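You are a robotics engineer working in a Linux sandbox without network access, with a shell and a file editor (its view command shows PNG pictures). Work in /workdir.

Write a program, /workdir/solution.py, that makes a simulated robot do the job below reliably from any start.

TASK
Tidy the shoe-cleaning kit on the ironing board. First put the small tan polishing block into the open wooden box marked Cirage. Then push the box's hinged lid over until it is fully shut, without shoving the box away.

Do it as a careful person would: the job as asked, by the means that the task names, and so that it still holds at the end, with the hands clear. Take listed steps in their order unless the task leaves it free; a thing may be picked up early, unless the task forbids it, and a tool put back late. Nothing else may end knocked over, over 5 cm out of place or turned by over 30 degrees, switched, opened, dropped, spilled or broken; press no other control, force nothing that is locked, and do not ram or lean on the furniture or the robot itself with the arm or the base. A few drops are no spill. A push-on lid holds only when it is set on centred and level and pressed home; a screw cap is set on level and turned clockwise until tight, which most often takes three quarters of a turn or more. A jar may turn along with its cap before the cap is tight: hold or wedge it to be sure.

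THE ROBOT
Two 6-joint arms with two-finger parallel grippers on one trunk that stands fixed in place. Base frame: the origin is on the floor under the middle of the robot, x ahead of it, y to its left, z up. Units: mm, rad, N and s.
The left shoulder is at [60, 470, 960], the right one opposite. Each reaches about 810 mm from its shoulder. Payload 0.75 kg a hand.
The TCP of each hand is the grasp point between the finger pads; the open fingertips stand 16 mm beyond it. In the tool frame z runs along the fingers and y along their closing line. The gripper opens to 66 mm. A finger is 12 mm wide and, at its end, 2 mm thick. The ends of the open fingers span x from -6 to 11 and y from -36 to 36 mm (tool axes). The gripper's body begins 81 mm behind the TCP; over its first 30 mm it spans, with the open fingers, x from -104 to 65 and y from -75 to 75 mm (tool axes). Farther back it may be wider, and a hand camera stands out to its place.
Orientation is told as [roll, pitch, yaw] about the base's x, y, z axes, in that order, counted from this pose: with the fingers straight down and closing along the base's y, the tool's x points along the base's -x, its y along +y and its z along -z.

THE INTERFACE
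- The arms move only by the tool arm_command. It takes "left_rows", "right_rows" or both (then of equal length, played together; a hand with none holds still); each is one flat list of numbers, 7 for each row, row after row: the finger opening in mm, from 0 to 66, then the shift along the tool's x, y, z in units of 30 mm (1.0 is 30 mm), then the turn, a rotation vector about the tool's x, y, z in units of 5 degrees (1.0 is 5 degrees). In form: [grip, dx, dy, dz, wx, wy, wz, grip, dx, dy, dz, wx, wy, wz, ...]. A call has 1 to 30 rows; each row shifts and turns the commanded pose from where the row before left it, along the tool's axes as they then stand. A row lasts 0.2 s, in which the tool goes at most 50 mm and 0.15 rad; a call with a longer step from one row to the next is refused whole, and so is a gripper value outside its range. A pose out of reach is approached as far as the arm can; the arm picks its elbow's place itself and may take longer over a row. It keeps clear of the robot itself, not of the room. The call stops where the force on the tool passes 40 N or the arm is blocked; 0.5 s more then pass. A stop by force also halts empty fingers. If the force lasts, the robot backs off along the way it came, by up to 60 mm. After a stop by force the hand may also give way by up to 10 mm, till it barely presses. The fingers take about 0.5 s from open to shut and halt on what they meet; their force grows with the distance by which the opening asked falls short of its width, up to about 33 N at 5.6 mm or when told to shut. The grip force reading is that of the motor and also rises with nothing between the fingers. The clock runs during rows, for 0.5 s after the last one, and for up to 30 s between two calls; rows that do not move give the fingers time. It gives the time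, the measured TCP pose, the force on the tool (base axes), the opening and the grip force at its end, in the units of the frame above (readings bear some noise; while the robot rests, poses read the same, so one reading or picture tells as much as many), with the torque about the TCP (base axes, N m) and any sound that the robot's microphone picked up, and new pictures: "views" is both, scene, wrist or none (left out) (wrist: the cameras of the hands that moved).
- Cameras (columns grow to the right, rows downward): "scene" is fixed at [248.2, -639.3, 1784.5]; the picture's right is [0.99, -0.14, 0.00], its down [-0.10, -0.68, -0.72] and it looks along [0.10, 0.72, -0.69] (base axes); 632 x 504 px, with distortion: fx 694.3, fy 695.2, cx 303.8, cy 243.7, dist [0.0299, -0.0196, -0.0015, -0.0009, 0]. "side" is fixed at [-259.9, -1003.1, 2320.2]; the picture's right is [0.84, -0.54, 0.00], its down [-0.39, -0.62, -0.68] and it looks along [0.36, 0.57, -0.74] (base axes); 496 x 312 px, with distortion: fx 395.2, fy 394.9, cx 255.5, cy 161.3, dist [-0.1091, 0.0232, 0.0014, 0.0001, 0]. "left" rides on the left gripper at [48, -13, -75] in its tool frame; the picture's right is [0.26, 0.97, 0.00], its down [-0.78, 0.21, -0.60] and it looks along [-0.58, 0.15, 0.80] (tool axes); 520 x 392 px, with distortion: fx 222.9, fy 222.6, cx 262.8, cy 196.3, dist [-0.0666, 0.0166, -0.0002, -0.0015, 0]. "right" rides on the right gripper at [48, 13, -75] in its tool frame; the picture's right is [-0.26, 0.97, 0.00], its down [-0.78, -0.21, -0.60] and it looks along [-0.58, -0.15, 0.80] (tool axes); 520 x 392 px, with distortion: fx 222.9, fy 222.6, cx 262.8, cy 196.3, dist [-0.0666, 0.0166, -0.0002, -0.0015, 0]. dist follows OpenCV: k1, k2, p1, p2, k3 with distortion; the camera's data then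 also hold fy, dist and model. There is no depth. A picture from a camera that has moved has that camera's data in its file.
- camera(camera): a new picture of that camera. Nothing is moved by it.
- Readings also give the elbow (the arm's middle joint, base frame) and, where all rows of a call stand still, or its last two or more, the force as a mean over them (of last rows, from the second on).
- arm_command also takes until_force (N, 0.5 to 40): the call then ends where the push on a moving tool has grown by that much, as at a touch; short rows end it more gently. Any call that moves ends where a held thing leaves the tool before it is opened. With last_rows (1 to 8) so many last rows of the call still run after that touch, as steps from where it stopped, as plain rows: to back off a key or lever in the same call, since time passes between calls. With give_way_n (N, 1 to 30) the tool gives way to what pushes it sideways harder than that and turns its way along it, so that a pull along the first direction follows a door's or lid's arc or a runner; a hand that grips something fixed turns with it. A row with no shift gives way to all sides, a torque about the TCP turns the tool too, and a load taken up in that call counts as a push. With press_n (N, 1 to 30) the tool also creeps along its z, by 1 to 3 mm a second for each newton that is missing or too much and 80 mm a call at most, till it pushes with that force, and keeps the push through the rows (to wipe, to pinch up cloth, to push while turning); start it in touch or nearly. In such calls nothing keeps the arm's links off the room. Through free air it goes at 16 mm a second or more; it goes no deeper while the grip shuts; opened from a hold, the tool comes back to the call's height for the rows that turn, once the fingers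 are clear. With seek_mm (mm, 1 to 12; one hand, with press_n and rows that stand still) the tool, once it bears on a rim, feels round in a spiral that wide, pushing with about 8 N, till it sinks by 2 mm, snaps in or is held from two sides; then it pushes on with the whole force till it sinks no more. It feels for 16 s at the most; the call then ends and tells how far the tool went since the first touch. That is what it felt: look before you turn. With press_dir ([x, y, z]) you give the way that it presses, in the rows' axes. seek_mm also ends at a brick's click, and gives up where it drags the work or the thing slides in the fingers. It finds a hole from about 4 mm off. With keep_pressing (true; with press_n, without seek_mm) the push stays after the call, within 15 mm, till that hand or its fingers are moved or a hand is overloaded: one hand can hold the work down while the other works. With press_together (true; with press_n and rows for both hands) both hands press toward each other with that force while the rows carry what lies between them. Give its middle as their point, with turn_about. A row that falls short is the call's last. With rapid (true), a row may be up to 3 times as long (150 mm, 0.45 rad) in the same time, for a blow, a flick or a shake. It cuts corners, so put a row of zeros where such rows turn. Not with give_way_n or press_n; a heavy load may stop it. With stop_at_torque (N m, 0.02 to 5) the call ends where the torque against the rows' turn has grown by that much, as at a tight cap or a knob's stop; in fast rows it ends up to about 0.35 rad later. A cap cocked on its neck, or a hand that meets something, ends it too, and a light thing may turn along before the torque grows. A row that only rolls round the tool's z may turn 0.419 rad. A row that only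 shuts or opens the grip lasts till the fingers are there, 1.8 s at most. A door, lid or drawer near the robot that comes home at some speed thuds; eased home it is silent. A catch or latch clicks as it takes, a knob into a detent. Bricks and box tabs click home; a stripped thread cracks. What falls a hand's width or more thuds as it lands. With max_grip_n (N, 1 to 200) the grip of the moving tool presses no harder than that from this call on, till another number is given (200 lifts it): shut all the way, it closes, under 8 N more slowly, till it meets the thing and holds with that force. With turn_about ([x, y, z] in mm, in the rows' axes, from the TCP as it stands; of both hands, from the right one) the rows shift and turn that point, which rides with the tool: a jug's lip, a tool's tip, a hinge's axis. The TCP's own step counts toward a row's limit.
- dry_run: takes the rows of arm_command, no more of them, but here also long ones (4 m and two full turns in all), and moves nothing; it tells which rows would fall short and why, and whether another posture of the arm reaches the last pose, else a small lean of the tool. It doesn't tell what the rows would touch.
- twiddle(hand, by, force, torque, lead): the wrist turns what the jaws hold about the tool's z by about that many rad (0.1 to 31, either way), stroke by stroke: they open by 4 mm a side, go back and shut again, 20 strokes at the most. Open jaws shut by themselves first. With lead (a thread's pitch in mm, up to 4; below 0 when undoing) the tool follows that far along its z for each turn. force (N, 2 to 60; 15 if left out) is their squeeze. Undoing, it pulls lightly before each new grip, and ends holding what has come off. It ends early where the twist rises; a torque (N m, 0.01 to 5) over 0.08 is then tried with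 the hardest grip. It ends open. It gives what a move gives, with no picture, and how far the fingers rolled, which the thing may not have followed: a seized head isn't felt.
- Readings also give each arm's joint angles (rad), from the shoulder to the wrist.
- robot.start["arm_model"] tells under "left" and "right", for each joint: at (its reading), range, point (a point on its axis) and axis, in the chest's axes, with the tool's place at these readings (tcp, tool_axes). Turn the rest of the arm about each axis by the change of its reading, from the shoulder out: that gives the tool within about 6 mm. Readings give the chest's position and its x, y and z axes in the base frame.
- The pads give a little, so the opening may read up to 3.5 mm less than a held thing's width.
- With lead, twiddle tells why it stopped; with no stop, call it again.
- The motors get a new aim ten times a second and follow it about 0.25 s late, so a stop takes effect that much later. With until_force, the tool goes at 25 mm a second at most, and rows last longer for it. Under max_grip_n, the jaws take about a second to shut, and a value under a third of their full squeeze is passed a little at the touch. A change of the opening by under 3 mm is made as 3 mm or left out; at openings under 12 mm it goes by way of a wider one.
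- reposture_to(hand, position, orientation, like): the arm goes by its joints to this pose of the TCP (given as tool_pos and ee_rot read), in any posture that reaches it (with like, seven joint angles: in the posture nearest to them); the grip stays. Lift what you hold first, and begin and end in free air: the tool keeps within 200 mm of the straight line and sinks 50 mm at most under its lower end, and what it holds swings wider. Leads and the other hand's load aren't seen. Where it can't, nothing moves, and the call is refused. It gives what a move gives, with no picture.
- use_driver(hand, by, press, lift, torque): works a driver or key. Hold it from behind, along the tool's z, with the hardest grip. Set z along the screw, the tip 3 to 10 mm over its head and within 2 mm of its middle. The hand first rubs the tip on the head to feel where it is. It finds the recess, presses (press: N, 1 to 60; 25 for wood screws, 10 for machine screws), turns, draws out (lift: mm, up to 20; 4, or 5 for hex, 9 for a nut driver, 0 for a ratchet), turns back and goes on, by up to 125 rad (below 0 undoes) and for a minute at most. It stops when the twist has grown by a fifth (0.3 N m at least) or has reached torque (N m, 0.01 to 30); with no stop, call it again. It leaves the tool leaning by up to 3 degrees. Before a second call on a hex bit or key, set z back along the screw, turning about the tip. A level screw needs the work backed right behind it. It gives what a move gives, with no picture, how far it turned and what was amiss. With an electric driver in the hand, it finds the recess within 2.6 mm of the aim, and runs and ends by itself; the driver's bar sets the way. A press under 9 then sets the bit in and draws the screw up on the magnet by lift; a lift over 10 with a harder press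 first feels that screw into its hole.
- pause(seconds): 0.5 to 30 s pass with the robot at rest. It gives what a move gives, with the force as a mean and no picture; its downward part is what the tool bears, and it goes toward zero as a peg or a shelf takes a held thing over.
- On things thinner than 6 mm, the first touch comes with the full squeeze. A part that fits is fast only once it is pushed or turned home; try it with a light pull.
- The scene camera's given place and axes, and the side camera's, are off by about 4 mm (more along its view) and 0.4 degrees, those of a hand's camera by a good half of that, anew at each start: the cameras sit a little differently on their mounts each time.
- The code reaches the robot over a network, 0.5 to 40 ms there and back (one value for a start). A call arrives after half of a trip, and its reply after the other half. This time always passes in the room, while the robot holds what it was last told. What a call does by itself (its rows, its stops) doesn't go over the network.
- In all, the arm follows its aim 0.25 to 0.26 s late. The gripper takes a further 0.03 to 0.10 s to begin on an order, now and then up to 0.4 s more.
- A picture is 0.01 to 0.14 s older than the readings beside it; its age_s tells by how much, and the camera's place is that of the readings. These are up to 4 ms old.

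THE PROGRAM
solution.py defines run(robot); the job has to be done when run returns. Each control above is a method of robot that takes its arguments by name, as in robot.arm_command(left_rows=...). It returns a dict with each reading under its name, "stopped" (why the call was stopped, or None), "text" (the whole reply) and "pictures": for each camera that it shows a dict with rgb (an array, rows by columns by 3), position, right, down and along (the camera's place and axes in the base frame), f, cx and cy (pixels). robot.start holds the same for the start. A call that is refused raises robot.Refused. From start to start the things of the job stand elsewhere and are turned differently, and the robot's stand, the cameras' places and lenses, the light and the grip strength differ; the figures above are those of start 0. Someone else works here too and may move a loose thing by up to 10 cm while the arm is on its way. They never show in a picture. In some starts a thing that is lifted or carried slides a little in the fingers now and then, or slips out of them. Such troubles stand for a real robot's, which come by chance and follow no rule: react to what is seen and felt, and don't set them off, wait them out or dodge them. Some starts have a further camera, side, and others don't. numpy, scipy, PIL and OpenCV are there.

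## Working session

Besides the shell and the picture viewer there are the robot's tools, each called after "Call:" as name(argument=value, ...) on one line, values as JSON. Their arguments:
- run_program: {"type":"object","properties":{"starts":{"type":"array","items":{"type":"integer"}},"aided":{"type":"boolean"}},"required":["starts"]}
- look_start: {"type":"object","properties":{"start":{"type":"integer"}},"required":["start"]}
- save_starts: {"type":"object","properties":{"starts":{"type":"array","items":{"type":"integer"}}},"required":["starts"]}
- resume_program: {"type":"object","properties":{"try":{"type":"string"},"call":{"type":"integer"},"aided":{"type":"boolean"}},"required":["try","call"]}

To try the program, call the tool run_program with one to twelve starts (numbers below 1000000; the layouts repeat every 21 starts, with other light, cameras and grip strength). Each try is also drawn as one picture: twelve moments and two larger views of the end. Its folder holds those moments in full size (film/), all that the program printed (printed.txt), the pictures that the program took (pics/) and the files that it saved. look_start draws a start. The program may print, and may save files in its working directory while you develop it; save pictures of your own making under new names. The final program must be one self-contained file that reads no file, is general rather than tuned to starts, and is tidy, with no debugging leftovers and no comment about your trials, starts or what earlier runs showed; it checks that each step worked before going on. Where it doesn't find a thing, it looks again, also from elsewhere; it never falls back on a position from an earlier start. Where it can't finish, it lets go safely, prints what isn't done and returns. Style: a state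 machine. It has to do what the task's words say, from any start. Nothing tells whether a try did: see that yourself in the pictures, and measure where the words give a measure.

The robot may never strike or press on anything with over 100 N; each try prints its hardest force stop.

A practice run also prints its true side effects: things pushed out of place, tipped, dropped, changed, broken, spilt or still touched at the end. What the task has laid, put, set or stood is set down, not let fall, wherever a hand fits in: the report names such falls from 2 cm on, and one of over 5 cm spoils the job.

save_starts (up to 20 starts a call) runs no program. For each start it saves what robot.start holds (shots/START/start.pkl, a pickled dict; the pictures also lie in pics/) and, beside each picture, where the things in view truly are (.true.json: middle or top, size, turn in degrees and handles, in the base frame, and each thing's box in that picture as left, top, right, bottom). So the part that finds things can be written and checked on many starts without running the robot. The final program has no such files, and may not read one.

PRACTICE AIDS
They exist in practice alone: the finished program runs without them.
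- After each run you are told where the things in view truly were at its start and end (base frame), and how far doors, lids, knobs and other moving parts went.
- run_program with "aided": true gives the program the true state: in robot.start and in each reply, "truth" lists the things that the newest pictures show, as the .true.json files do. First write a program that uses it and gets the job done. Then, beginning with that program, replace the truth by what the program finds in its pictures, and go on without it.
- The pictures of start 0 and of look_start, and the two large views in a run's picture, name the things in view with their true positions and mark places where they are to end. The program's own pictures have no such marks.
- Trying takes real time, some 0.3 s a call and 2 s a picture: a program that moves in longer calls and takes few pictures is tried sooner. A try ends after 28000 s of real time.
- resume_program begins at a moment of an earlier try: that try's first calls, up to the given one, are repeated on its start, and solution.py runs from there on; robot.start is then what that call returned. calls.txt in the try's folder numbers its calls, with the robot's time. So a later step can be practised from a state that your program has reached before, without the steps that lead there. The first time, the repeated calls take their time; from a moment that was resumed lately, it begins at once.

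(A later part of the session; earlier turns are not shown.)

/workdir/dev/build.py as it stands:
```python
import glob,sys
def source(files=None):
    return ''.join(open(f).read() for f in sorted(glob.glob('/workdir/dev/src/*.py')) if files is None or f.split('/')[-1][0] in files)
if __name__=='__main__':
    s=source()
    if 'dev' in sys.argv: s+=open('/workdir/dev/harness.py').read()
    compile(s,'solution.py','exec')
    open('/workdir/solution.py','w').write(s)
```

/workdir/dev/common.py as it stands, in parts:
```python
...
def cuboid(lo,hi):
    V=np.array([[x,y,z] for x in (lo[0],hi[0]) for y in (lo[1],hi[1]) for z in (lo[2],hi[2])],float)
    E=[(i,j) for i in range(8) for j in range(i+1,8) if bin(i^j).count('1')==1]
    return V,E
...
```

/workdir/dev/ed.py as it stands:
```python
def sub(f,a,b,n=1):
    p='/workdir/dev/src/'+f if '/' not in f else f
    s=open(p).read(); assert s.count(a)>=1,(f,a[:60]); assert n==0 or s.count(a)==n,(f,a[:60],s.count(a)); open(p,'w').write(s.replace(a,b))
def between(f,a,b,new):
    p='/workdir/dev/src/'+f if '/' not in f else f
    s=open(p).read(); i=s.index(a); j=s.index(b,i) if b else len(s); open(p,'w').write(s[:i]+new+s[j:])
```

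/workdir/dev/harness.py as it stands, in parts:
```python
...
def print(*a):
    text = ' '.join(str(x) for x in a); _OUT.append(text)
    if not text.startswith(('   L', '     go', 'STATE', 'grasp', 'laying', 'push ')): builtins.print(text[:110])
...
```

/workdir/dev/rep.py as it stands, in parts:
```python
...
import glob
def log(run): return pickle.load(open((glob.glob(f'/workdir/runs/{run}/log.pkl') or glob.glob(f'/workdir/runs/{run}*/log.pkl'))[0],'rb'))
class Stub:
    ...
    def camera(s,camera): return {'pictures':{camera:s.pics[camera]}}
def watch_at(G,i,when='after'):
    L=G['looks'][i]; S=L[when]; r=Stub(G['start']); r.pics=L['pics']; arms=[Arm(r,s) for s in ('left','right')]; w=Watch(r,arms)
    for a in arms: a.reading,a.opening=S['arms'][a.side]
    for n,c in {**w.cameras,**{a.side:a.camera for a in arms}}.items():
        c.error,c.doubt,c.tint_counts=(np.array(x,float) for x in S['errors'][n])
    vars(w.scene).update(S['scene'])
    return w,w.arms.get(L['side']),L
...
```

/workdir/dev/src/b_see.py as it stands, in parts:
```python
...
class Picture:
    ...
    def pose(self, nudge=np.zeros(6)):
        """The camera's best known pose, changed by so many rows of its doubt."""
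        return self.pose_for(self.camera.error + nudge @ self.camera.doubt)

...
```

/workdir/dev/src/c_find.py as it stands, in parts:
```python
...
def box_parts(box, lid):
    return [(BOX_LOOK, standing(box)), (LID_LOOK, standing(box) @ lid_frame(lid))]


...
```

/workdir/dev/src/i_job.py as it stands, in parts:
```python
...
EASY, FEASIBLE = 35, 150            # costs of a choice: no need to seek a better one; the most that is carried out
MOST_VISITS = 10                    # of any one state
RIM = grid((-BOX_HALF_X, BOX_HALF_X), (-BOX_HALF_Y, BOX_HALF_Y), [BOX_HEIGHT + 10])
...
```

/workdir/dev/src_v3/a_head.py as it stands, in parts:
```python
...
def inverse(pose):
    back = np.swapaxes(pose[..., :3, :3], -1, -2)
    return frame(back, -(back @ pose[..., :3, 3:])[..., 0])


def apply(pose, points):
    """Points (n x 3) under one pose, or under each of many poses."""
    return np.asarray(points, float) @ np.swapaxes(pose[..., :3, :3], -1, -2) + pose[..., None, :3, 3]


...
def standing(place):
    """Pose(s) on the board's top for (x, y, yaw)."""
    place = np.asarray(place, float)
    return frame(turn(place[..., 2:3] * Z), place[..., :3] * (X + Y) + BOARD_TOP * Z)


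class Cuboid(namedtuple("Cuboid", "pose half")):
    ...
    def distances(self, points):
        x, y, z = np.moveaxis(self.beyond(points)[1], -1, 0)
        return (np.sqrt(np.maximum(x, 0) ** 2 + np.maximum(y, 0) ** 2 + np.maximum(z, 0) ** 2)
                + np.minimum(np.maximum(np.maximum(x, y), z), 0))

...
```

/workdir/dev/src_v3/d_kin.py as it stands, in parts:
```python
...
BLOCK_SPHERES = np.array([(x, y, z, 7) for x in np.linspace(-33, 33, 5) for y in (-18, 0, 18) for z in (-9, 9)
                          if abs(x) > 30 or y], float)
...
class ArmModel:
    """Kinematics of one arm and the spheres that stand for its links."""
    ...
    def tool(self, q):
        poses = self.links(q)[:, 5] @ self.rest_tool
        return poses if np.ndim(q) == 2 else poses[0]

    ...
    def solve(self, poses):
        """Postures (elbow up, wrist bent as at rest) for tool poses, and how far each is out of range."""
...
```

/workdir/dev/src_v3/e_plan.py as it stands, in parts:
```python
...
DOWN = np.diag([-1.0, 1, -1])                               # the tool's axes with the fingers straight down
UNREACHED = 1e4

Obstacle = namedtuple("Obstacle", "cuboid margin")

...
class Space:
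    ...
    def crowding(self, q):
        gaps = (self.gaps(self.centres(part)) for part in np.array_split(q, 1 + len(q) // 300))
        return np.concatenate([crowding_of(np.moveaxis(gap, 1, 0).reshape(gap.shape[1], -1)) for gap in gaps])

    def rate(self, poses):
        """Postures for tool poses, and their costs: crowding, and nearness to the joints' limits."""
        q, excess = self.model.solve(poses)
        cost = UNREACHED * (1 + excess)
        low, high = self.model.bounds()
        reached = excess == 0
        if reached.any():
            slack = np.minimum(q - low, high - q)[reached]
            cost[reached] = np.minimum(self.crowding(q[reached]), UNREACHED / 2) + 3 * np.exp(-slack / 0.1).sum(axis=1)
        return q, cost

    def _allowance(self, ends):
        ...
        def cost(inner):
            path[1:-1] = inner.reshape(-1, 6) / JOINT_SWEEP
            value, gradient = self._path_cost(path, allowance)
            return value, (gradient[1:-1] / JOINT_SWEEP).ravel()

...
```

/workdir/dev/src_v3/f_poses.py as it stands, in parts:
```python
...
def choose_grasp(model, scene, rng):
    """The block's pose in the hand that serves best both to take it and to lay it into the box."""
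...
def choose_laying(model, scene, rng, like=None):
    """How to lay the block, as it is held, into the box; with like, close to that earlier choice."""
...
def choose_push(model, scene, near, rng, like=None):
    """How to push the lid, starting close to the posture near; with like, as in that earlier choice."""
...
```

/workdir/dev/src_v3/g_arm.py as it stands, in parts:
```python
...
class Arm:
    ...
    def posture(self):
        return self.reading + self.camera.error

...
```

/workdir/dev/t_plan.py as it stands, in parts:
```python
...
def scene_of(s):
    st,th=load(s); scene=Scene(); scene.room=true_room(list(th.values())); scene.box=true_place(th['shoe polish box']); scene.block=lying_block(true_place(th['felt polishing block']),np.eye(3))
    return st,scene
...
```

```bash
cd /workdir/dev; cat t_plan.py | head -40; cat lib.py | head -30; sed -n 75,210p src/e_plan.py | grep -n "def \|\"\"\"" 
```

```text
FILES='abcdef'
exec(open('lib.py').read())
np.set_printoptions(precision=2,suppress=True,linewidth=200)
rng=np.random.default_rng(0)
def mins(space,q):
    g=space.gaps(space.centres(np.atleast_2d(q))).min(axis=(1,2))*[m for _,m in space.obstacles]
    return 'furn %.0f box %.1f'%(g[:5].min(),g[8:].min())
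def scene_of(s):
    st,th=load(s); scene=Scene(); scene.room=true_room(list(th.values())); scene.box=true_place(th['shoe polish box']); scene.block=lying_block(true_place(th['felt polishing block']),np.eye(3))
    return st,scene
if __name__=='__main__':
  for s in eval(sys.argv[1]):
    st,scene=scene_of(s)
    t=time.time(); res=[]
    for side in ('left','right'):
        m=ArmModel(st,side); m.side=side
        if np.linalg.norm(scene.box[:2]-m.shoulder[:2])<780: res.append((m,choose_grasp(m,scene,rng)))
    m,g=min(res,key=lambda r:r[1].cost); t1=time.time()
    qg=m.solve((scene.block@inverse(g.held))[None])[0][0]
    tg=np.vstack([apply(scene.block,grid((-35,35),(-20,20),[17])),apply(standing(scene.box),grid((-90,90),(-60,60),[101]))])
    sp=Space(m,scene.obstacles(wary=6),66); qv,cv=choose_view(sp,tg,box_parts(scene.box,scene.lid),qg,[],rng); t2=time.time()
    r=sp.route(m.rest,qv,rng); t3=time.time()
    scene.held=g.held; scene.block=None
    L=choose_laying(m,scene,rng); t4=time.time()
    P=choose_push(m,scene,L.high,rng); t5=time.time()
    pu=Pushing(m,scene); so=pu.poses(P.sample[None])[1][:,0]
    r2=Space(m,scene.obstacles(wary=2),0).route(L.high,P.path[0],rng)
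    print(s,m.side,[round(r[1].cost) for r in res],'view %.0f'%cv,mins(sp,qv),'route',r is not None and (mins(sp,resampled(r,80)),int(travel(r).sum())),'lay %.0f'%L.cost,'push %.0f'%P.cost,P.sample,'so %.0f'%so.max(),mins(pu.space,P.path),r2 is not None and int(travel(r2).sum()),'t',np.diff([t,t1,t2,t3,t4,t5]).round(1),flush=True)
import pickle,sys,time
from build import source
exec(source(globals().get('FILES','abcd'))); exec(open('/workdir/dev/truth.py').read())
from common import load
from mont import montage
np.set_printoptions(precision=1,suppress=True,linewidth=200)
DOWN=np.diag([-1.,1,-1])
def tool_of(d,side): return frame(Rotation.from_euler('xyz',d[side+'_ee_rot']).as_matrix()@DOWN,d[side+'_tool_pos'])
def show(pic,data,pose,parts,S=1,col=(0,255,0),others=()):
    lens=np.array([[data['f'],0,data['cx']],[0,data['fy'],data['cy']],[0,0,1]]); ideal=lens.copy(); ideal[:2,2]=pic.centre
    maps=cv2.initUndistortRectifyMap(lens,np.array(data['dist'],float),None,ideal,pic.size,cv2.CV_32FC1)
    im=cv2.remap(data['rgb'],*maps,cv2.INTER_LINEAR); im[...,2][pic.seen==0]=np.maximum(im[...,2][pic.seen==0],90)
    im=cv2.resize(im,None,fx=S,fy=S,interpolation=cv2.INTER_CUBIC)
    if not parts: return im
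    ix,nn,ly=contours(pic,pose,parts,list(others)); P=edge_points(parts)[ix]
    for (u,v),l in zip((pic.project(P,pose)+.5)*S-.5,ly):
        cv2.circle(im,(int(u*4),int(v*4)),4,(0,255,255) if l=='light' else col,-1,cv2.LINE_AA,2)
    return im
def robot_spheres(st,d):
    out=[]
    for side in ('left','right'):
        m=ArmModel(st,side); links,cen,r=m.body(d[side+'_grip_width']); L=m.links(np.array(d[side+'_joint angles'])[m.joints])[0,links]
        out.append(np.c_[(L[:,:3,:3]@cen[...,None])[...,0]+L[:,:3,3],r+12])
    return np.vstack(out)
FS=[2.5,2.5,2.5,.003,.003,.003]
def fixed_pics(st,d,names):
    sp=robot_spheres(st,d)
    return [Picture(d['pictures'][n],Camera(FS),lambda e,n=n:nudged(given_pose(d['pictures'][n]),e),sp) for n in names if n in d['pictures']]
def wrap(a,p=2*np.pi): return (a+p/2)%p-p/2
def hand_pic(st,d,side,cam=None):
1:        """Each posture's least gap, in margins."""
5:    def slack(self, path, allowance):
8:    def _path_cost(self, path, allowance):
9:        """Length weighted by crowding, with a term that keeps the path even and smooth, and its gradient."""
29:    def _bent(self, path, allowance, most):
30:        """The cheapest path that stays within so many mm of this one."""
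33:        def cost(inner):
44:    def route(self, start, goal, rng, hint=None):
45:        """A path that keeps the margins, or most of them; None if there is none. The hint is a path to try first."""
62:    def _guesses(self, ends, allowance, rng, hint):
72:    def _explore(self, ends, allowance, least_slack, rng, rays=40):
73:        """Grows a tree of clear, straight steps from each end; gives the path where they meet, or None."""
98:    def _shortened(self, path, allowance, least_slack):
106:def branch(tree, parents, node):
107:    """The postures from a node back to the tree's root."""
114:def evolve(cost, low, high, rng, near=None, size=70, rounds=60):
115:    """The cheapest sample that differential evolution finds between the bounds, and its cost.
118:    """
```

```bash
cd /workdir/dev; cat > t_elb.py <<'E'
from t_plan import *
for s in eval(sys.argv[1]):
    st,scene=scene_of(s); res=[]
    for side in ('left','right'):
        m=ArmModel(st,side); m.side=side
        if np.linalg.norm(scene.box[:2]-m.shoulder[:2])<800: res.append((m,choose_grasp(m,scene,rng)))
    m,g=min(res,key=lambda r:r[1].cost)
    qg=m.solve((scene.block@inverse(g.held))[None])[0][0]
    scene.held=g.held; scene.block=None
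    L=choose_laying(m,scene,rng); scene.held=None
    P=choose_push(m,scene,L.high,rng)
    print(s,m.side[0],[round(r[1].cost) for r in res],'lay %.0f push %.0f elbow %.2f %.2f %.2f %.2f'%(L.cost,P.cost,qg[2],L.low[2],L.high[2],P.path[:,2].min()),'pitch %.2f'%np.arccos(abs(g.held[2,2])),flush=True)
E
export OMP_NUM_THREADS=1; (python t_elb.py 'range(0,21,2)' > a.txt & python t_elb.py 'range(1,21,2)' > b.txt; wait); cat a.txt b.txt | sort -n > el0.txt
python - <<'E'
from ed import *
sub('e_plan.py','''            cost[reached] = np.minimum(self.crowding(q[reached]), UNREACHED / 2) + 3 * np.exp(-slack / 0.1).sum(axis=1)
''','''            cost[reached] = np.minimum(self.crowding(q[reached]), UNREACHED / 2) + 3 * np.exp(-slack / 0.1).sum(axis=1)
            cost[reached] += 60 * np.maximum(STRAINED_ELBOW - q[reached, 2], 0) ** 2
''')
sub('e_plan.py','''UNREACHED = 1e4
''','''UNREACHED = 1e4
STRAINED_ELBOW = 0.9        # with the elbow straighter than this, the joints' friction reads as a large force
''')
sub('e_plan.py','''crowding, and nearness to the joints' limits."""''','''crowding, nearness to the joints' limits, and strain."""''')
E
(python t_elb.py 'range(0,21,2)' > a.txt & python t_elb.py 'range(1,21,2)' > b.txt; wait); cat a.txt b.txt | sort -n > el1.txt; paste el0.txt el1.txt | sed 's/elbow//g'
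```

```text
0 r [650, 23] lay 18 push 4  0.99 0.52 0.59 0.88 pitch 0.33	0 r [642, 23] lay 18 push 4  1.08 0.80 0.94 1.05 pitch 0.24
1 l [12, 448] lay 9 push 9  1.29 1.40 1.30 2.26 pitch 0.10	1 l [12, 478] lay 9 push 9  1.26 1.39 1.27 2.20 pitch 0.12
2 r [27905, 14] lay 9 push 5  1.91 0.96 0.99 1.31 pitch 0.28	2 r [27868, 14] lay 9 push 6  1.90 0.95 0.99 1.53 pitch 0.29
3 r [316, 11] lay 8 push 6  1.92 1.35 1.31 1.03 pitch 0.28	3 r [320, 11] lay 8 push 6  1.92 1.35 1.31 1.04 pitch 0.28
4 r [45, 14] lay 10 push 17  1.10 0.66 0.65 0.68 pitch 0.11	4 r [54, 15] lay 11 push 18  1.10 0.82 0.86 0.80 pitch 0.12
5 r [10717, 15] lay 10 push 5  2.21 0.97 0.91 1.40 pitch 0.26	5 r [10774, 16] lay 10 push 5  2.19 0.99 0.94 1.40 pitch 0.22
6 l [13] lay 9 push 4  1.39 1.52 1.50 1.41 pitch 0.18	6 l [13] lay 9 push 4  1.38 1.51 1.51 1.42 pitch 0.19
7 r [30126, 13] lay 8 push 6  2.04 0.83 0.80 1.69 pitch 0.25	7 r [30188, 13] lay 8 push 6  2.06 0.87 0.88 1.67 pitch 0.20
8 r [746, 12] lay 7 push 4  1.81 0.82 0.80 1.06 pitch 0.26	8 r [746, 12] lay 8 push 4  1.81 0.87 0.88 1.10 pitch 0.28
9 l [12, 658] lay 8 push 4  1.80 1.60 1.50 1.48 pitch 0.22	9 l [12, 690] lay 8 push 4  1.80 1.60 1.50 1.48 pitch 0.22
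10 l [13] lay 9 push 29  0.86 0.87 0.84 1.85 pitch 0.25	10 l [13] lay 9 push 29  0.83 0.89 0.89 1.85 pitch 0.25
11 l [11] lay 7 push 13  1.35 1.67 1.62 0.85 pitch 0.10	11 l [12] lay 8 push 13  1.17 1.69 1.62 0.77 pitch 0.04
12 l [12] lay 9 push 11  1.34 1.23 1.09 2.28 pitch 0.12	12 l [12] lay 9 push 11  1.33 1.22 1.07 2.16 pitch 0.11
13 r [645, 20] lay 14 push 6  1.13 0.57 0.61 0.87 pitch 0.30	13 r [651, 25] lay 18 push 6  1.13 0.74 0.86 0.90 pitch 0.28
14 r [23, 16] lay 11 push 8  1.10 0.61 0.63 0.96 pitch 0.08	14 r [31, 19] lay 15 push 7  1.33 0.75 0.84 0.97 pitch 0.23
15 l [17] lay 11 push 5  1.67 1.26 1.57 1.39 pitch 0.15	15 l [16] lay 12 push 5  1.70 1.24 1.57 1.40 pitch 0.19
16 l [14, 671] lay 9 push 4  1.55 0.83 0.72 0.91 pitch 0.23	16 l [15, 670] lay 10 push 4  1.48 0.89 0.84 0.94 pitch 0.13
17 r [267, 11] lay 8 push 10  1.93 1.23 1.17 0.89 pitch 0.17	17 r [311, 11] lay 8 push 10  1.93 1.23 1.17 0.91 pitch 0.20
18 l [17] lay 12 push 5  1.30 1.61 1.59 1.52 pitch 0.19	18 l [17] lay 12 push 5  1.31 1.61 1.57 1.52 pitch 0.17
19 r [294, 12] lay 8 push 8  1.27 0.99 0.92 0.78 pitch 0.31	19 r [312, 12] lay 8 push 8  1.27 0.98 0.92 0.90 pitch 0.30
20 l [52, 71] lay 38 push 4  1.47 0.45 0.64 0.83 pitch 0.13	20 l [56, 82] lay 46 push 4  1.38 0.51 0.84 0.93 pitch 0.06
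```

```bash
cd /workdir/dev; sed -i 's/^MOST_VISITS = 10 /MOST_VISITS = 14 /' src/i_job.py; python build.py dev
```

```text
(no output)
```

Call:
run_program(starts=[106,107,108,115], aided=true)

```text
start 106: the program ran to its end; ended at 123 s after 139 calls; force stops 0; side effects: none; picture: runs/009_start106/film.png
truly, at the start (base frame, mm): felt polishing block middle [337.0, 76.0, 895.0], turned -46.0 degrees; shoe polish box middle [448.0, 221.0, 929.0], turned -11.0 degrees; shoe polish box lid middle [462.0, 296.0, 1039.0], turned to 100.3 degrees (shut 0.0, open 105.0); corks drawer middle [380.0, 380.0, 1316.0], slid to 0.0 (shut 0.0, open 133.0); string drawer middle [508.0, 253.0, 1316.0], slid to 0.0 (shut 0.0, open 133.0); nuts drawer middle [380.0, 380.0, 1466.0], slid to 0.0 (shut 0.0, open 133.0); soap drawer middle [508.0, 253.0, 1466.0], slid to 0.0 (shut 0.0, open 133.0); pegs drawer middle [635.0, 126.0, 1316.0], slid to 0.0 (shut 0.0, open 133.0)
truly, at the end (base frame, mm): shoe polish box middle [448.0, 221.0, 929.0], turned -11.0 degrees; shoe polish box lid middle [448.0, 220.0, 983.0], turned to -0.0 degrees (shut 0.0, open 105.0); corks drawer middle [380.0, 380.0, 1316.0], slid to 0.0 (shut 0.0, open 133.0); string drawer middle [508.0, 253.0, 1316.0], slid to 0.0 (shut 0.0, open 133.0); nuts drawer middle [380.0, 380.0, 1466.0], slid to 0.0 (shut 0.0, open 133.0)
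truly, parts that move: shoe polish box lid turns from 0 (shut) to 105 (open) degrees: 100.3 at the start, -0 to 100.6 on the way, -0 at the end; corks drawer slides from 0 (shut) to 133 (open) mm: 0 at the start, 0 to 0 on the way, 0 at the end; string drawer slides from 0 (shut) to 133 (open) mm: 0 at the start, 0 to 0 on the way, 0 at the end; nuts drawer slides from 0 (shut) to 133 (open) mm: 0 at the start, 0 to 0 on the way, 0 at the end; soap drawer slides from 0 (shut) to 133 (open) mm: 0 at the start, 0 to 0 on the way, 0 at the end; pegs drawer slides from 0 (shut) to 133 (open) mm: 0 at the start, 0 to 0 on the way, 0 at the end; lids drawer slides from 0 (shut) to 133 (open) mm: 0 at the start, 0 to 0 on the way, 0 at the end; moulds drawer slides from 0 (shut) to 133 (open) mm: 0 at the start, 0 to 0 on the way, 0 at the end
carry_block: the arm stopped: stopped in row 5 (left hand): the held thing left the tool; the commanded pose i
   !! call 125 heard thud
The block is in the box and the lid is shut.
cpu 50 s, sim 123 s, looks 35

start 107: the program ran to its end; ended at 244 s after 256 calls; force stops 0; side effects: none; picture: runs/009_start107/film.png
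truly, at the start (base frame, mm): felt polishing block middle [257.0, -235.0, 895.0], turned 42.0 degrees; shoe polish box middle [502.0, -188.0, 929.0], turned 148.0 degrees; shoe polish box lid middle [462.0, -253.0, 1039.0], turned to 100.3 degrees (shut 0.0, open 105.0); pegs drawer middle [538.0, -360.0, 1316.0], slid to 0.0 (shut 0.0, open 133.0); string drawer middle [538.0, -180.0, 1316.0], slid to 0.0 (shut 0.0, open 133.0); moulds drawer middle [538.0, -360.0, 1466.0], slid to 0.0 (shut 0.0, open 133.0); lids drawer middle [538.0, -540.0, 1316.0], slid to 0.0 (shut 0.0, open 133.0); soap drawer middle [538.0, -180.0, 1466.0], slid to 0.0 (shut 0.0, open 133.0); creased napkin middle [402.0, -445.0, 880.0], its own corners [[283.0, -318.0, 880.0], [272.0, -544.0, 883.0], [502.0, -559.0, 880.0], [515.0, -335.0, 881.0]], 100% lying open; back kitchen light switch middle [650.0, 310.0, 1193.0], turned to 22.0 degrees (shut -22.0, open 22.0); corks drawer middle [538.0, 0.0, 1316.0], slid to 0.0 (shut 0.0, open 133.0); bay drawer middle [538.0, -540.0, 1466.0], slid to 0.0 (shut 0.0, open 133.0)
truly, at the end (base frame, mm): shoe polish box middle [502.0, -188.0, 929.0], turned 148.0 degrees; shoe polish box lid middle [502.0, -187.0, 983.0], turned to -0.0 degrees (shut 0.0, open 105.0); string drawer middle [538.0, -180.0, 1316.0], slid to 0.0 (shut 0.0, open 133.0); corks drawer middle [538.0, 0.0, 1316.0], slid to 0.0 (shut 0.0, open 133.0); pegs drawer middle [538.0, -360.0, 1316.0], slid to 0.0 (shut 0.0, open 133.0); back kitchen light switch middle [650.0, 310.0, 1193.0], turned to 22.0 degrees (shut -22.0, open 22.0); creased napkin middle [402.0, -445.0, 880.0], its own corners [[283.0, -318.0, 880.0], [272.0, -544.0, 883.0], [502.0, -559.0, 880.0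], [515.0, -335.0, 881.0]], 100% lying open; soap drawer middle [538.0, -180.0, 1466.0], slid to 0.0 (shut 0.0, open 133.0); nuts drawer middle [538.0, 0.0, 1466.0], slid to 0.0 (shut 0.0, open 133.0)
truly, parts that move: shoe polish box lid turns from 0 (shut) to 105 (open) degrees: 100.3 at the start, -0 to 100.9 on the way, -0 at the end; pegs drawer slides from 0 (shut) to 133 (open) mm: 0 at the start, 0 to 0 on the way, 0 at the end; string drawer slides from 0 (shut) to 133 (open) mm: 0 at the start, 0 to 0 on the way, 0 at the end; moulds drawer slides from 0 (shut) to 133 (open) mm: 0 at the start, 0 to 0 on the way, 0 at the end; lids drawer slides from 0 (shut) to 133 (open) mm: 0 at the start, 0 to 0 on the way, 0 at the end; soap drawer slides from 0 (shut) to 133 (open) mm: 0 at the start, 0 to 0 on the way, 0 at the end; back kitchen light switch turns from -22 (shut) to 22 (open) degrees: 22 at the start, 22 to 22 on the way, 22 at the end; corks drawer slides from 0 (shut) to 133 (open) mm: 0 at the start, 0 to 0 on the way, 0 at the end
carry_block: the block is sliding out of the fingers
carry_block: the arm stopped: stopped in row 6 (right hand): the held thing left the tool; the commanded pose 
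carry_block: the arm stopped: stopped in row 8 (right hand): the held thing left the tool; the commanded pose 
   !! call 242 heard thud
The block is in the box and the lid is shut.
cpu 113 s, sim 244 s, looks 64

start 108: the program ran to its end; ended at 97 s after 105 calls; force stops 0; side effects: none; picture: runs/009_start108/film.png
truly, at the start (base frame, mm): felt polishing block middle [252.0, -135.0, 895.0], turned 130.0 degrees; shoe polish box middle [466.0, -170.0, 929.0], turned -33.0 degrees; shoe polish box lid middle [507.0, -106.0, 1039.0], turned to 100.3 degrees (shut 0.0, open 105.0); pegs drawer middle [538.0, -360.0, 1316.0], slid to 0.0 (shut 0.0, open 133.0); string drawer middle [538.0, -180.0, 1316.0], slid to 0.0 (shut 0.0, open 133.0); lids drawer middle [538.0, -540.0, 1316.0], slid to 0.0 (shut 0.0, open 133.0); moulds drawer middle [538.0, -360.0, 1466.0], slid to 0.0 (shut 0.0, open 133.0); creased napkin middle [402.0, -445.0, 880.0], its own corners [[283.0, -318.0, 880.0], [272.0, -544.0, 883.0], [502.0, -559.0, 880.0], [515.0, -335.0, 881.0]], 100% lying open; soap drawer middle [538.0, -180.0, 1466.0], slid to 0.0 (shut 0.0, open 133.0); back kitchen light switch middle [650.0, 310.0, 1193.0], turned to 22.0 degrees (shut -22.0, open 22.0); corks drawer middle [538.0, 0.0, 1316.0], slid to 0.0 (shut 0.0, open 133.0)
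truly, at the end (base frame, mm): shoe polish box middle [466.0, -170.0, 929.0], turned -33.0 degrees; shoe polish box lid middle [466.0, -171.0, 983.0], turned to -0.0 degrees (shut 0.0, open 105.0); corks drawer middle [538.0, 0.0, 1316.0], slid to 0.0 (shut 0.0, open 133.0); string drawer middle [538.0, -180.0, 1316.0], slid to 0.0 (shut 0.0, open 133.0); back kitchen light switch middle [650.0, 310.0, 1193.0], turned to 22.0 degrees (shut -22.0, open 22.0); creased napkin middle [402.0, -445.0, 880.0], its own corners [[283.0, -318.0, 880.0], [272.0, -544.0, 883.0], [502.0, -559.0, 880.0], [515.0, -335.0, 881.0]], 100% lying open
truly, parts that move: shoe polish box lid turns from 0 (shut) to 105 (open) degrees: 100.3 at the start, -0 to 100.4 on the way, -0 at the end; pegs drawer slides from 0 (shut) to 133 (open) mm: 0 at the start, 0 to 0 on the way, 0 at the end; string drawer slides from 0 (shut) to 133 (open) mm: 0 at the start, 0 to 0 on the way, 0 at the end; lids drawer slides from 0 (shut) to 133 (open) mm: 0 at the start, 0 to 0 on the way, 0 at the end; moulds drawer slides from 0 (shut) to 133 (open) mm: 0 at the start, 0 to 0 on the way, 0 at the end; soap drawer slides from 0 (shut) to 133 (open) mm: 0 at the start, 0 to 0 on the way, 0 at the end; back kitchen light switch turns from -22 (shut) to 22 (open) degrees: 22 at the start, 22 to 22 on the way, 22 at the end; corks drawer slides from 0 (shut) to 133 (open) mm: 0 at the start, 0 to 0 on the way, 0 at the end
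   !! call 95 heard thud
The block is in the box and the lid is shut.
cpu 43 s, sim 96 s, looks 27

start 115: the program ran to its end; ended at 150 s after 130 calls; force stops 0; side effects: none; picture: runs/009_start115/film.png
truly, at the start (base frame, mm): felt polishing block middle [437.0, -8.0, 895.0], turned 136.0 degrees; shoe polish box middle [537.0, 187.0, 929.0], turned -69.0 degrees; shoe polish box lid middle [609.0, 214.0, 1039.0], turned to 100.3 degrees (shut 0.0, open 105.0); corks drawer middle [416.0, 345.0, 1316.0], slid to 0.0 (shut 0.0, open 133.0); string drawer middle [543.0, 218.0, 1316.0], slid to 0.0 (shut 0.0, open 133.0); nuts drawer middle [416.0, 345.0, 1466.0], slid to 0.0 (shut 0.0, open 133.0); walnut middle [471.0, 400.0, 1437.0], turned -45.0 degrees; soap drawer middle [543.0, 218.0, 1466.0], slid to 0.0 (shut 0.0, open 133.0); pegs drawer middle [670.0, 91.0, 1316.0], slid to 0.0 (shut 0.0, open 133.0); back kitchen light switch middle [276.0, 644.0, 1193.0], turned to 22.0 degrees (shut -22.0, open 22.0); sewing box middle [518.0, 291.0, 1600.0], turned -43.0 degrees
truly, at the end (base frame, mm): shoe polish box middle [537.0, 187.0, 929.0], turned -69.0 degrees; shoe polish box lid middle [537.0, 186.0, 983.0], turned to -0.0 degrees (shut 0.0, open 105.0); corks drawer middle [416.0, 345.0, 1316.0], slid to 0.0 (shut 0.0, open 133.0); back kitchen light switch middle [276.0, 644.0, 1193.0], turned to 22.0 degrees (shut -22.0, open 22.0); string drawer middle [543.0, 218.0, 1316.0], slid to 0.0 (shut 0.0, open 133.0); walnut middle [471.0, 400.0, 1437.0], turned -45.0 degrees; nuts drawer middle [416.0, 345.0, 1466.0], slid to 0.0 (shut 0.0, open 133.0)
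truly, parts that move: shoe polish box lid turns from 0 (shut) to 105 (open) degrees: 100.3 at the start, -0 to 100.4 on the way, -0 at the end; corks drawer slides from 0 (shut) to 133 (open) mm: 0 at the start, 0 to 0 on the way, 0 at the end; string drawer slides from 0 (shut) to 133 (open) mm: 0 at the start, 0 to 0 on the way, 0 at the end; nuts drawer slides from 0 (shut) to 133 (open) mm: 0 at the start, 0 to 0 on the way, 0 at the end; soap drawer slides from 0 (shut) to 133 (open) mm: 0 at the start, 0 to 0 on the way, 0 at the end; pegs drawer slides from 0 (shut) to 133 (open) mm: 0 at the start, 0 to 0 on the way, 0 at the end; back kitchen light switch turns from -22 (shut) to 22 (open) degrees: 22 at the start, 22 to 22 on the way, 22 at the end; lids drawer slides from 0 (shut) to 133 (open) mm: 0 at the start, 0 to 0 on the way, 0 at the end
   !! call 116 heard thud
The block is in the box and the lid is shut.
cpu 79 s, sim 149 s, looks 33
```

```bash
cd /workdir/dev; cat > brief.sh <<'E'
# brief.sh RUN [from] [to] : condensed log
cat /workdir/runs/$1*/dev.txt | grep -v '^     go [0-9]' | sed 's/box\[[^]]*\]//; s/eB \[[^]]*\]//; s/ lid \([0-9-]*\)/ l\1/; s/array//g; s/  */ /g; s/the commanded pose.*//' | cut -c1-150 | awk '/^STATE/{printf "[%s]",$2; next} {print}' | sed -n "${2:-1},${3:-999}p"
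E
bash brief.sh 009_start107 8 62; cat > t_slip.py <<'E'
from rep import *
for r in sys.argv[1:]:
    G=log(r)
    for j,(kw,d) in enumerate(G['moves']):
        if d['stopped'] and 'left the tool' in d['stopped']:
            side=[k for k in kw if k.endswith('_rows')][0][:-5]
            i=max(i for i,L in enumerate(G['looks']) if L['after']['scene']['held'] is not None and i+1<len(G['looks']) and G['looks'][i+1]['after']['scene']['held'] is None and np.abs(G['looks'][i+1]['after']['arms'][side][0]-np.array(d[side+'_joint angles'])[[0,1,3,4,5,6]]).max()<1e-6)
            w,arm,L=watch_at(G,i); sc=w.scene; q0=arm.posture(); q1=G['looks'][i+1]['after']['arms'][side][0]+arm.camera.error
            qs=np.linspace(q0,q1,12); K=arm.model.tool(qs)@sc.held
            gap=min((o.cuboid.distances(apply(K,BLOCK_SPHERES[:,:3]))-7).min() for o in sc.box_parts(hollow=True))
            k=G['looks'][i+2]['truth']['felt polishing block']
            print(r,'t%.0f'%d['t'],d['stopped'][8:17],'held z %.0f'%sc.held[2,3],'block from',apply(inverse(standing(sc.room)),K[[0,-1],:3,3]).round().tolist(),'gap to box %.0f'%gap,'landed (room)',apply(inverse(standing(sc.room)),[k['centre']]).round()[0],'(box)',apply(inverse(standing(sc.box)),[k['centre']]).round()[0],k['tilt'])
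E
OMP_NUM_THREADS=1 python t_slip.py 008_start107 008_start108 009_start106 009_start107
```

```text
 L4 c16 t25 l101 blk[55:62/13:14/7:8] tl 100 eK [ 1.4 -2.3 0. ] tilt 0/0 d 2.1 F 8
 L5 c20 t27 l101 blk[58:66/20:21/13:14] tl 100 eK [ 2. -2.2 0. ] tilt 0/0 d 1.8 F 7
[take_block] L6 c24 t31 l101 blk[52:64/8:8/6:6] tl 100 eK [ 2. -2.9 0. ] tilt 0/0 d 1.7 F 8
 L7 c29 t37 l101 blk[43:55] tl 100 eK [ 2.9 -2.2 -0.8] tilt 2/0 held [ 4.5 -1.6 13.6] w 49.3 d 0.5 F 9
[carry_block]laying 8.798163170505912 [ -1.3 -0.2 0. -0.2 0. 1. -22.6 -6.2 0. 0.7]
 L8 c33 t44 l100 blk[44:57] tl 100 eK [ 3.3 -3.6 -0.7] tilt 7/5 held [ 4. -1.6 13. ] w 49.3 d 0.0 F 17
 L9 c37 t47 l101 blk[48:60] tl 100 eK [ 3.2 -3.4 0.9] tilt 10/11 held [ 0.7 -2.2 25.4] w 49.0 d 1.1 F 17
carry_block: the block is sliding out of the fingers
[take_stock] L10 c40 t47 l101 blk[63:75] tl 100 eK [ 4.3 -2.9 0.5] tilt 10/11 held [ 0.4 -2. 26. ] w 49.0 d 0.3 F 17
[decide][carry_block][put_back] L11 c44 t51 l101 blk[62:73] tl 100 eK [ 3.5 -4.4 1.3] tilt 19/16 held [ 1.4 -0.9 26.6] w 49.0 d 2.2 F 18
 L12 c48 t55 l101 blk[60:73] tl 100 eK [ 2.8 -1.4 1.6] tilt 19/13 held [ 0.4 -2.1 29.6] w 49.0 d 1.8 F 16
 L13 c52 t57 l101 blk[61:75] tl 100 eK [ 2.9 -1.9 1.5] tilt 11/6 held [ 0.7 -2.4 29.5] w 49.0 d 0.0 F 15
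 L14 c56 t60 l101 blk[63:76] tl 100 eK [ 3. -2.2 1. ] tilt 3/2 held [ 0.4 -2.3 29.3] w 49.0 d 0.0 F 13
 L15 c60 t61 l101 blk[62:75] tl 100 eK [ 2.8 -2. 0.9] tilt 4/1 held [ 0.4 -2.2 29.2] w 49.0 d 0.0 F 16
 L16 c64 t62 l101 blk[64:78] tl 100 eK [ 2.9 -2.4 0.7] tilt 4/1 held [ 0.8 -2.7 29.2] w 49.0 d 0.0 F 15
 L17 c70 t66 l101 tl 101 d 0.0 F 8
[take_stock] L18 c73 t66 l101 tl 101 d 0.0 F 8
 go seek: stowed False block (([ 259.1, -233.5, 895. ]), ([0., 0., 1.])) (([63.1, 28.1, 18.6]), ([69.8, 29.1, 19.8]))
[decide][plan_grasp]grasp right [14] 
[reach_block] L19 c77 t74 l101 blk[63:67/30:31/6:6] tl 101 eK [ 2.8 -3.5 0. ] tilt 0/0 d 4.4 F 13
 L20 c81 t77 l101 blk[70:75/32:33/2:2] tl 101 eK [ 2.3 -3.5 0. ] tilt 0/0 d 2.0 F 13
 L21 c85 t80 l101 blk[57:63/22:23/0:0] tl 101 eK [ 2.4 -5. 0. ] tilt 0/0 d 2.3 F 12
 L22 c89 t83 l101 blk[58:67/16:16/0:0] tl 101 eK [ 2.4 -3.2 0. ] tilt 0/0 d 2.0 F 6
[take_block] L23 c93 t85 l101 blk[54:66/6:6/0:0] tl 101 eK [ 2.1 -5.3 0. ] tilt 0/0 d 0.7 F 8
 L24 c98 t89 l101 blk[46:58] tl 101 eK [ 2.7 -3.4 -1.5] tilt 1/0 held [ 6.8 -2.2 12.9] w 49.3 d 0.9 F 10
[carry_block]laying 9.020885592065637 [ -2.6 0. 0. -0.2 0. 1. -19.5 -6.4 -0. 0.7]
carry_block: the arm stopped: stopped in row 6 (right hand): the held thing left the tool; 
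[take_stock] L25 c102 t95 l101 tl 101 d 1.5 F 5
 go seek: stowed False block (([ 290.1, -170.7, 895. ]), ([0., 0., 1.])) (([45. , 30. , 0.6]), ([51.8, 30.9, 0.6]))
[back_off] L26 c106 t99 l101 blk[43:47/33:35/4:4] tl 101 eK [ 1.3 -2. 0. ] tilt 0/0 d 1.2 F 9
 L27 c110 t101 l101 blk[15:16/34:35/5:5] tl 101 eK [ 1.5 -3.4 0. ] tilt 0/0 d 1.5 F 8
[take_stock] L28 c114 t103 l101 blk[47:50/33:35/4:4] tl 101 eK [ 1.9 -2.3 0. ] tilt 0/0 d 0.4 F 5
[decide][plan_grasp]grasp right [13] 
[reach_block] L29 c118 t109 l101 blk[65:69/33:35/0:0] tl 101 eK [ 1.8 -2.2 0. ] tilt 0/0 d 2.4 F 6
 L30 c122 t111 l101 blk[58:67/19:20/0:0] tl 101 eK [ 1.9 -3.1 0. ] tilt 0/0 d 1.1 F 7
[take_block] L31 c126 t113 l101 blk[53:64/6:7/0:0] tl 101 eK [ 1.7 -4.5 0. ] tilt 0/0 d 0.5 F 8
 L32 c131 t117 l101 blk[46:57] tl 101 eK [ 1.4 -4.2 -0.3] tilt 1/0 held [ 4.6 -2.5 11. ] w 49.3 d 0.1 F 10
[carry_block]laying 9.45195570513548 [ -3.6 -0.2 0. -0.2 0. 1.1 -15.6 -5.7 0. 0.7]
carry_block: the arm stopped: stopped in row 8 (right hand): the held thing left the tool; 
[take_stock] L33 c135 t123 l101 tl 101 d 0.0 F 5
 go seek: stowed False block (([ 264.8, -104.7, 895. ]), ([0., 0., 1.])) (([44.1, 37.5, 3.3]), ([50.2, 39.3, 3.5]))
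[back_off] L34 c139 t128 l101 blk[40:42/39:41/18:18] tl 101 eK [ 0.5 -4. 0. ] tilt 0/0 d 2.7 F 10
[take_stock] L35 c143 t132 l101 blk[70:73/39:41/18:19] tl 101 eK [ 0.8 -3.7 0. ] tilt 0/0 d 0.3 F 7
[decide][plan_grasp]grasp right [13] 
[reach_block] L36 c147 t140 l101 blk[75:81/39:41/2:2] tl 101 eK [ 2.2 -4.7 0. ] tilt 0/0 d 2.9 F 7
 L37 c151 t143 l101 blk[63:69/27:29/9:10] tl 101 eK [ 2.3 -4. 0. ] tilt 0/0 d 1.9 F 8
 L38 c155 t148 l101 blk[59:68/27:28/16:17] tl 101 eK [ 2.2 -4.8 0. ] tilt 0/0 d 1.4 F 7
[take_block] L39 c159 t153 l101 blk[54:66/15:16/10:10] tl 101 eK [ 1.7 -4.4 0. ] tilt 0/0 d 0.6 F 7
 L40 c164 t159 l101 blk[46:58] tl 101 eK [ 2. -3.8 0.5] tilt 1/0 held [ 5.2 -2.5 9.8] w 49.3 d 0.3 F 9
[carry_block]laying 9.732279209766453 [-10.3 -0.6 -0. -0.1 0.1 1.6 -6. -3.1 0. 0.6]
 L41 c168 t168 l102 blk[45:58] tl 101 eK [ 0.1 -4.7 0.1] tilt 22/23 held [ 5.1 -2.3 14.5] w 49.0 d 0.8 F 8
 L42 c172 t175 l101 blk[46:57] tl 101 eK [ 2.8 -4.8 -1.3] tilt 32/33 held [ 4.5 -1.3 15.4] w 49.0 d 2.2 F 20
 L43 c176 t180 l101 blk[39:45] tl 101 eK [ 0.1 -3.4 -0.4] tilt 34/35 held [ 4.1 -1.9 14.2] w 49.0 d 0.5 F 23
 L44 c180 t182 l101 blk[30:38] tl 101 eK [-0.8 -3.7 0.1] tilt 38/39 held [ 4.1 -1.9 14.2] w 49.0 d 0.8 F 26
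 L45 c184 t185 l101 blk[33:40] tl 101 eK [-2.3 -1.9 -0.1] tilt 39/41 held [ 3.7 -1.6 14.2] w 49.0 d 0.9 F 26
008_start107 t46 in row 5  held z 13 block from [[-136.0, -182.0, 44.0], [-154.0, -142.0, 77.0]] gap to box 98 landed (room) [-146. -154.   16.] (box) [206. 149.  16.] 0
008_start107 t82 in row 6  held z 28 block from [[-142.0, -159.0, 26.0], [-137.0, -105.0, 71.0]] gap to box 101 landed (room) [-140.  -97.   16.] (box) [231.  98.  16.] 0
008_start108 t81 in row 4  held z 28 block from [[-51.0, -107.0, 169.0], [4.0, -102.0, 166.0]] gap to box 46 landed (room) [   1. -112.  116.] (box) [-59. -36. 116.] 0
009_start106 t42 in row 5  held z 11 block from [[-99.0, -132.0, 44.0], [-75.0, -156.0, 100.0]] gap to box 51 landed (room) [ -49. -116.   16.] (box) [ -67. -111.   16.] 0
009_start107 t95 in row 6  held z 13 block from [[-135.0, -175.0, 45.0], [-96.0, -113.0, 92.0]] gap to box 50 landed (room) [-106. -110.   16.] (box) [195.  92.  16.] 0
009_start107 t123 in row 8  held z 11 block from [[-105.0, -111.0, 45.0], [-115.0, -28.0, 121.0]] gap to box 63 landed (room) [-131.  -45.   16.] (box) [250.  49.  16.] 0
```

```bash
cd /workdir/dev; cat > t_edge.py <<'E'
from rep import *
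import os
out=[]
for p in sorted(glob.glob('/workdir/runs/'+sys.argv[1])):
    if not os.path.exists(p+'/log.pkl'): continue
    G=log(os.path.basename(p)); P=[]
    for i,L in enumerate(G['looks']):
        S=L['after']; sc=S['scene']
        if sc['held'] is None: continue
        m=ArmModel(G['start'],L['side']); K=m.tool(S['arms'][L['side']][0]+S['errors'][L['side']][0])@sc['held']
        P.append(apply(inverse(standing(sc['room'])),[K[:3,3]])[0])
    if not P: continue
    P=np.array(P); e=np.minimum(190-np.abs(P[:,0]),-P[:,1]); j=e.argmin()
    out.append('%s: first %.0f min %.0f at %s top %.0f n%d'%(os.path.basename(p)[1:].replace('_start','/'),e[0],e[j],P[j].round().astype(int).tolist(),P[:,2].max(),len(P)))
print('\n'.join(out))
E
OMP_NUM_THREADS=1 python t_edge.py '00[789]*'; sed -n 76,150p src/e_plan.py
```

```text
07/0: first 74 min 11 at [-179, -60, 106] top 274 n13
07/10: first 97 min 68 at [122, -143, 126] top 176 n10
07/13: first 184 min 71 at [64, -71, 32] top 168 n9
07/14: first 92 min 48 at [-86, -48, 171] top 182 n8
07/19: first 60 min 60 at [-130, -170, 43] top 177 n9
07/20: first 49 min 15 at [-175, -235, 122] top 287 n15
07/3: first 43 min 43 at [-147, -79, 44] top 169 n12
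07/9: first 56 min -111 at [-13, 111, 206] top 206 n15
08/100: first 54 min -16 at [-206, -189, 178] top 255 n13
08/101: first 52 min 52 at [-138, -173, 42] top 182 n8
08/102: first 45 min 37 at [-86, -37, 104] top 161 n9
08/103: first 75 min 75 at [-115, -153, 44] top 172 n8
08/104: first 53 min -3 at [-193, -128, 149] top 299 n13
08/105: first 74 min 38 at [-152, -68, 156] top 288 n16
08/106: first 89 min 89 at [-101, -132, 45] top 159 n9
08/107: first 54 min 31 at [-21, -31, 144] top 168 n12
08/108: first 87 min 87 at [-103, -159, 29] top 169 n6
08/109: first 67 min 35 at [-155, -85, 85] top 175 n9
08/110: first 142 min -181 at [-141, 181, 225] top 225 n15
08/115: first 96 min 68 at [122, -136, 32] top 173 n13
09/106: first 91 min 91 at [-99, -132, 44] top 166 n10
09/107: first 54 min -11 at [-39, 11, 124] top 166 n22
09/108: first 45 min 45 at [-145, -77, 46] top 168 n8
09/115: first 96 min 70 at [120, -144, 65] top 175 n10
    def _slacks(self, q, allowance):
        """Each posture's least gap, in margins."""
        return np.concatenate([(self.gaps(self.centres(part)) + allowance).min(axis=(0, 2))
                               for part in np.array_split(q, 1 + len(q) // 300)])

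    def slack(self, path, allowance):
        return self._slacks(resampled(path, 3 + int(travel(path).sum() / 5)), allowance).min()

    def _path_cost(self, path, allowance):
        """Length weighted by crowding, with a term that keeps the path even and smooth, and its gradient."""
        centres = self.centres(path)
        gaps = self.gaps(centres)
        intrusions = np.maximum(1.1 - gaps - allowance, 0)
        crowding, push = 1 + (pinch(gaps) + 40 * intrusions ** 2).sum(axis=(0, 2)), np.zeros_like(centres)
        for (cuboid, margin), gap, intrusion in zip(self.obstacles, gaps, intrusions):
            if gap.min() < 8:
                push -= cuboid.ways_out(centres) * (np.exp(1 - np.maximum(gap, 0)) + 80 * intrusion)[..., None] / margin
        axes, points = self.model.hinges(self.model.links(path))
        carried = np.float64(self.links >= np.arange(6)[:, None])
        torques = np.sum(axes * (carried @ np.cross(centres, push) - np.cross(points, carried @ push)), axis=-1)

        steps = np.diff(path, axis=0) * JOINT_SWEEP
        lengths, bends = np.sqrt(np.sum(steps ** 2, axis=1) + 0.01), np.diff(steps, axis=0)
        means, stiffness = (crowding[1:] + crowding[:-1]) / 2, 0.05 * len(path)
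        by_step = steps * (means / lengths)[:, None] - 2 * stiffness * np.diff(np.pad(bends, ((1, 1), (0, 0))), axis=0)
        gradient = (torques * np.convolve(lengths, (0.5, 0.5))[:, None]
                    - np.diff(np.pad(by_step, ((1, 1), (0, 0))), axis=0) * JOINT_SWEEP)
        return means @ lengths + stiffness * np.sum(bends ** 2), gradient

    def _bent(self, path, allowance, most):
        """The cheapest path that stays within so many mm of this one."""
        path = resampled(path, int(np.clip(travel(path).sum() / 14, 5, 50)))

        def cost(inner):
            path[1:-1] = inner.reshape(-1, 6) / JOINT_SWEEP
            value, gradient = self._path_cost(path, allowance)
            return value, (gradient[1:-1] / JOINT_SWEEP).ravel()

        low, high = (np.clip(bound, path - most / JOINT_SWEEP, path + most / JOINT_SWEEP) for bound in self.model.bounds())
        start, low, high = ((q[1:-1] * JOINT_SWEEP).ravel() for q in (path, np.minimum(low, path), np.maximum(high, path)))
        cost(minimize(cost, start, jac=True, method="L-BFGS-B", bounds=list(zip(low, high)),
                      options={"maxiter": 50, "ftol": 1e-4}).x)
        return path

    def route(self, start, goal, rng, hint=None):
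        """A path that keeps the margins, or most of them; None if there is none. The hint is a path to try first."""
        ends = np.array([start, goal])
        allowance, best, best_slack = self._allowance(ends), None, 0.55
        for path in self._guesses(ends, allowance, rng, hint):
            slack = self.slack(path, allowance)
            for most in (8, 20, 30, 30, 30):
                bent = self._bent(path, allowance, most)
                bent_slack = self.slack(bent, allowance)
                if bent_slack < min(slack, 0.9):
                    break
                path, slack = bent, bent_slack
            if slack > 0.9:
                return path
            if slack > best_slack:
                best, best_slack = path, slack
        return best

    def _guesses(self, ends, allowance, rng, hint):
        if hint is not None:
            yield hint + np.linspace(ends[0] - hint[0], ends[1] - hint[-1], len(hint))
        if travel(ends)[0] < 150 or self.slack(ends, allowance) > 1:
            yield ends
        for least_slack in (0.95, 0.65):
            path = self._explore(ends, allowance, least_slack, rng)
            if path is not None:
                yield self._shortened(path, allowance, least_slack)

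    def _explore(self, ends, allowance, least_slack, rng, rays=40):
        """Grows a tree of clear, straight steps from each end; gives the path where they meet, or None."""
        trees, parents = [ends[:1], ends[1:]], [[0], [0]]
```

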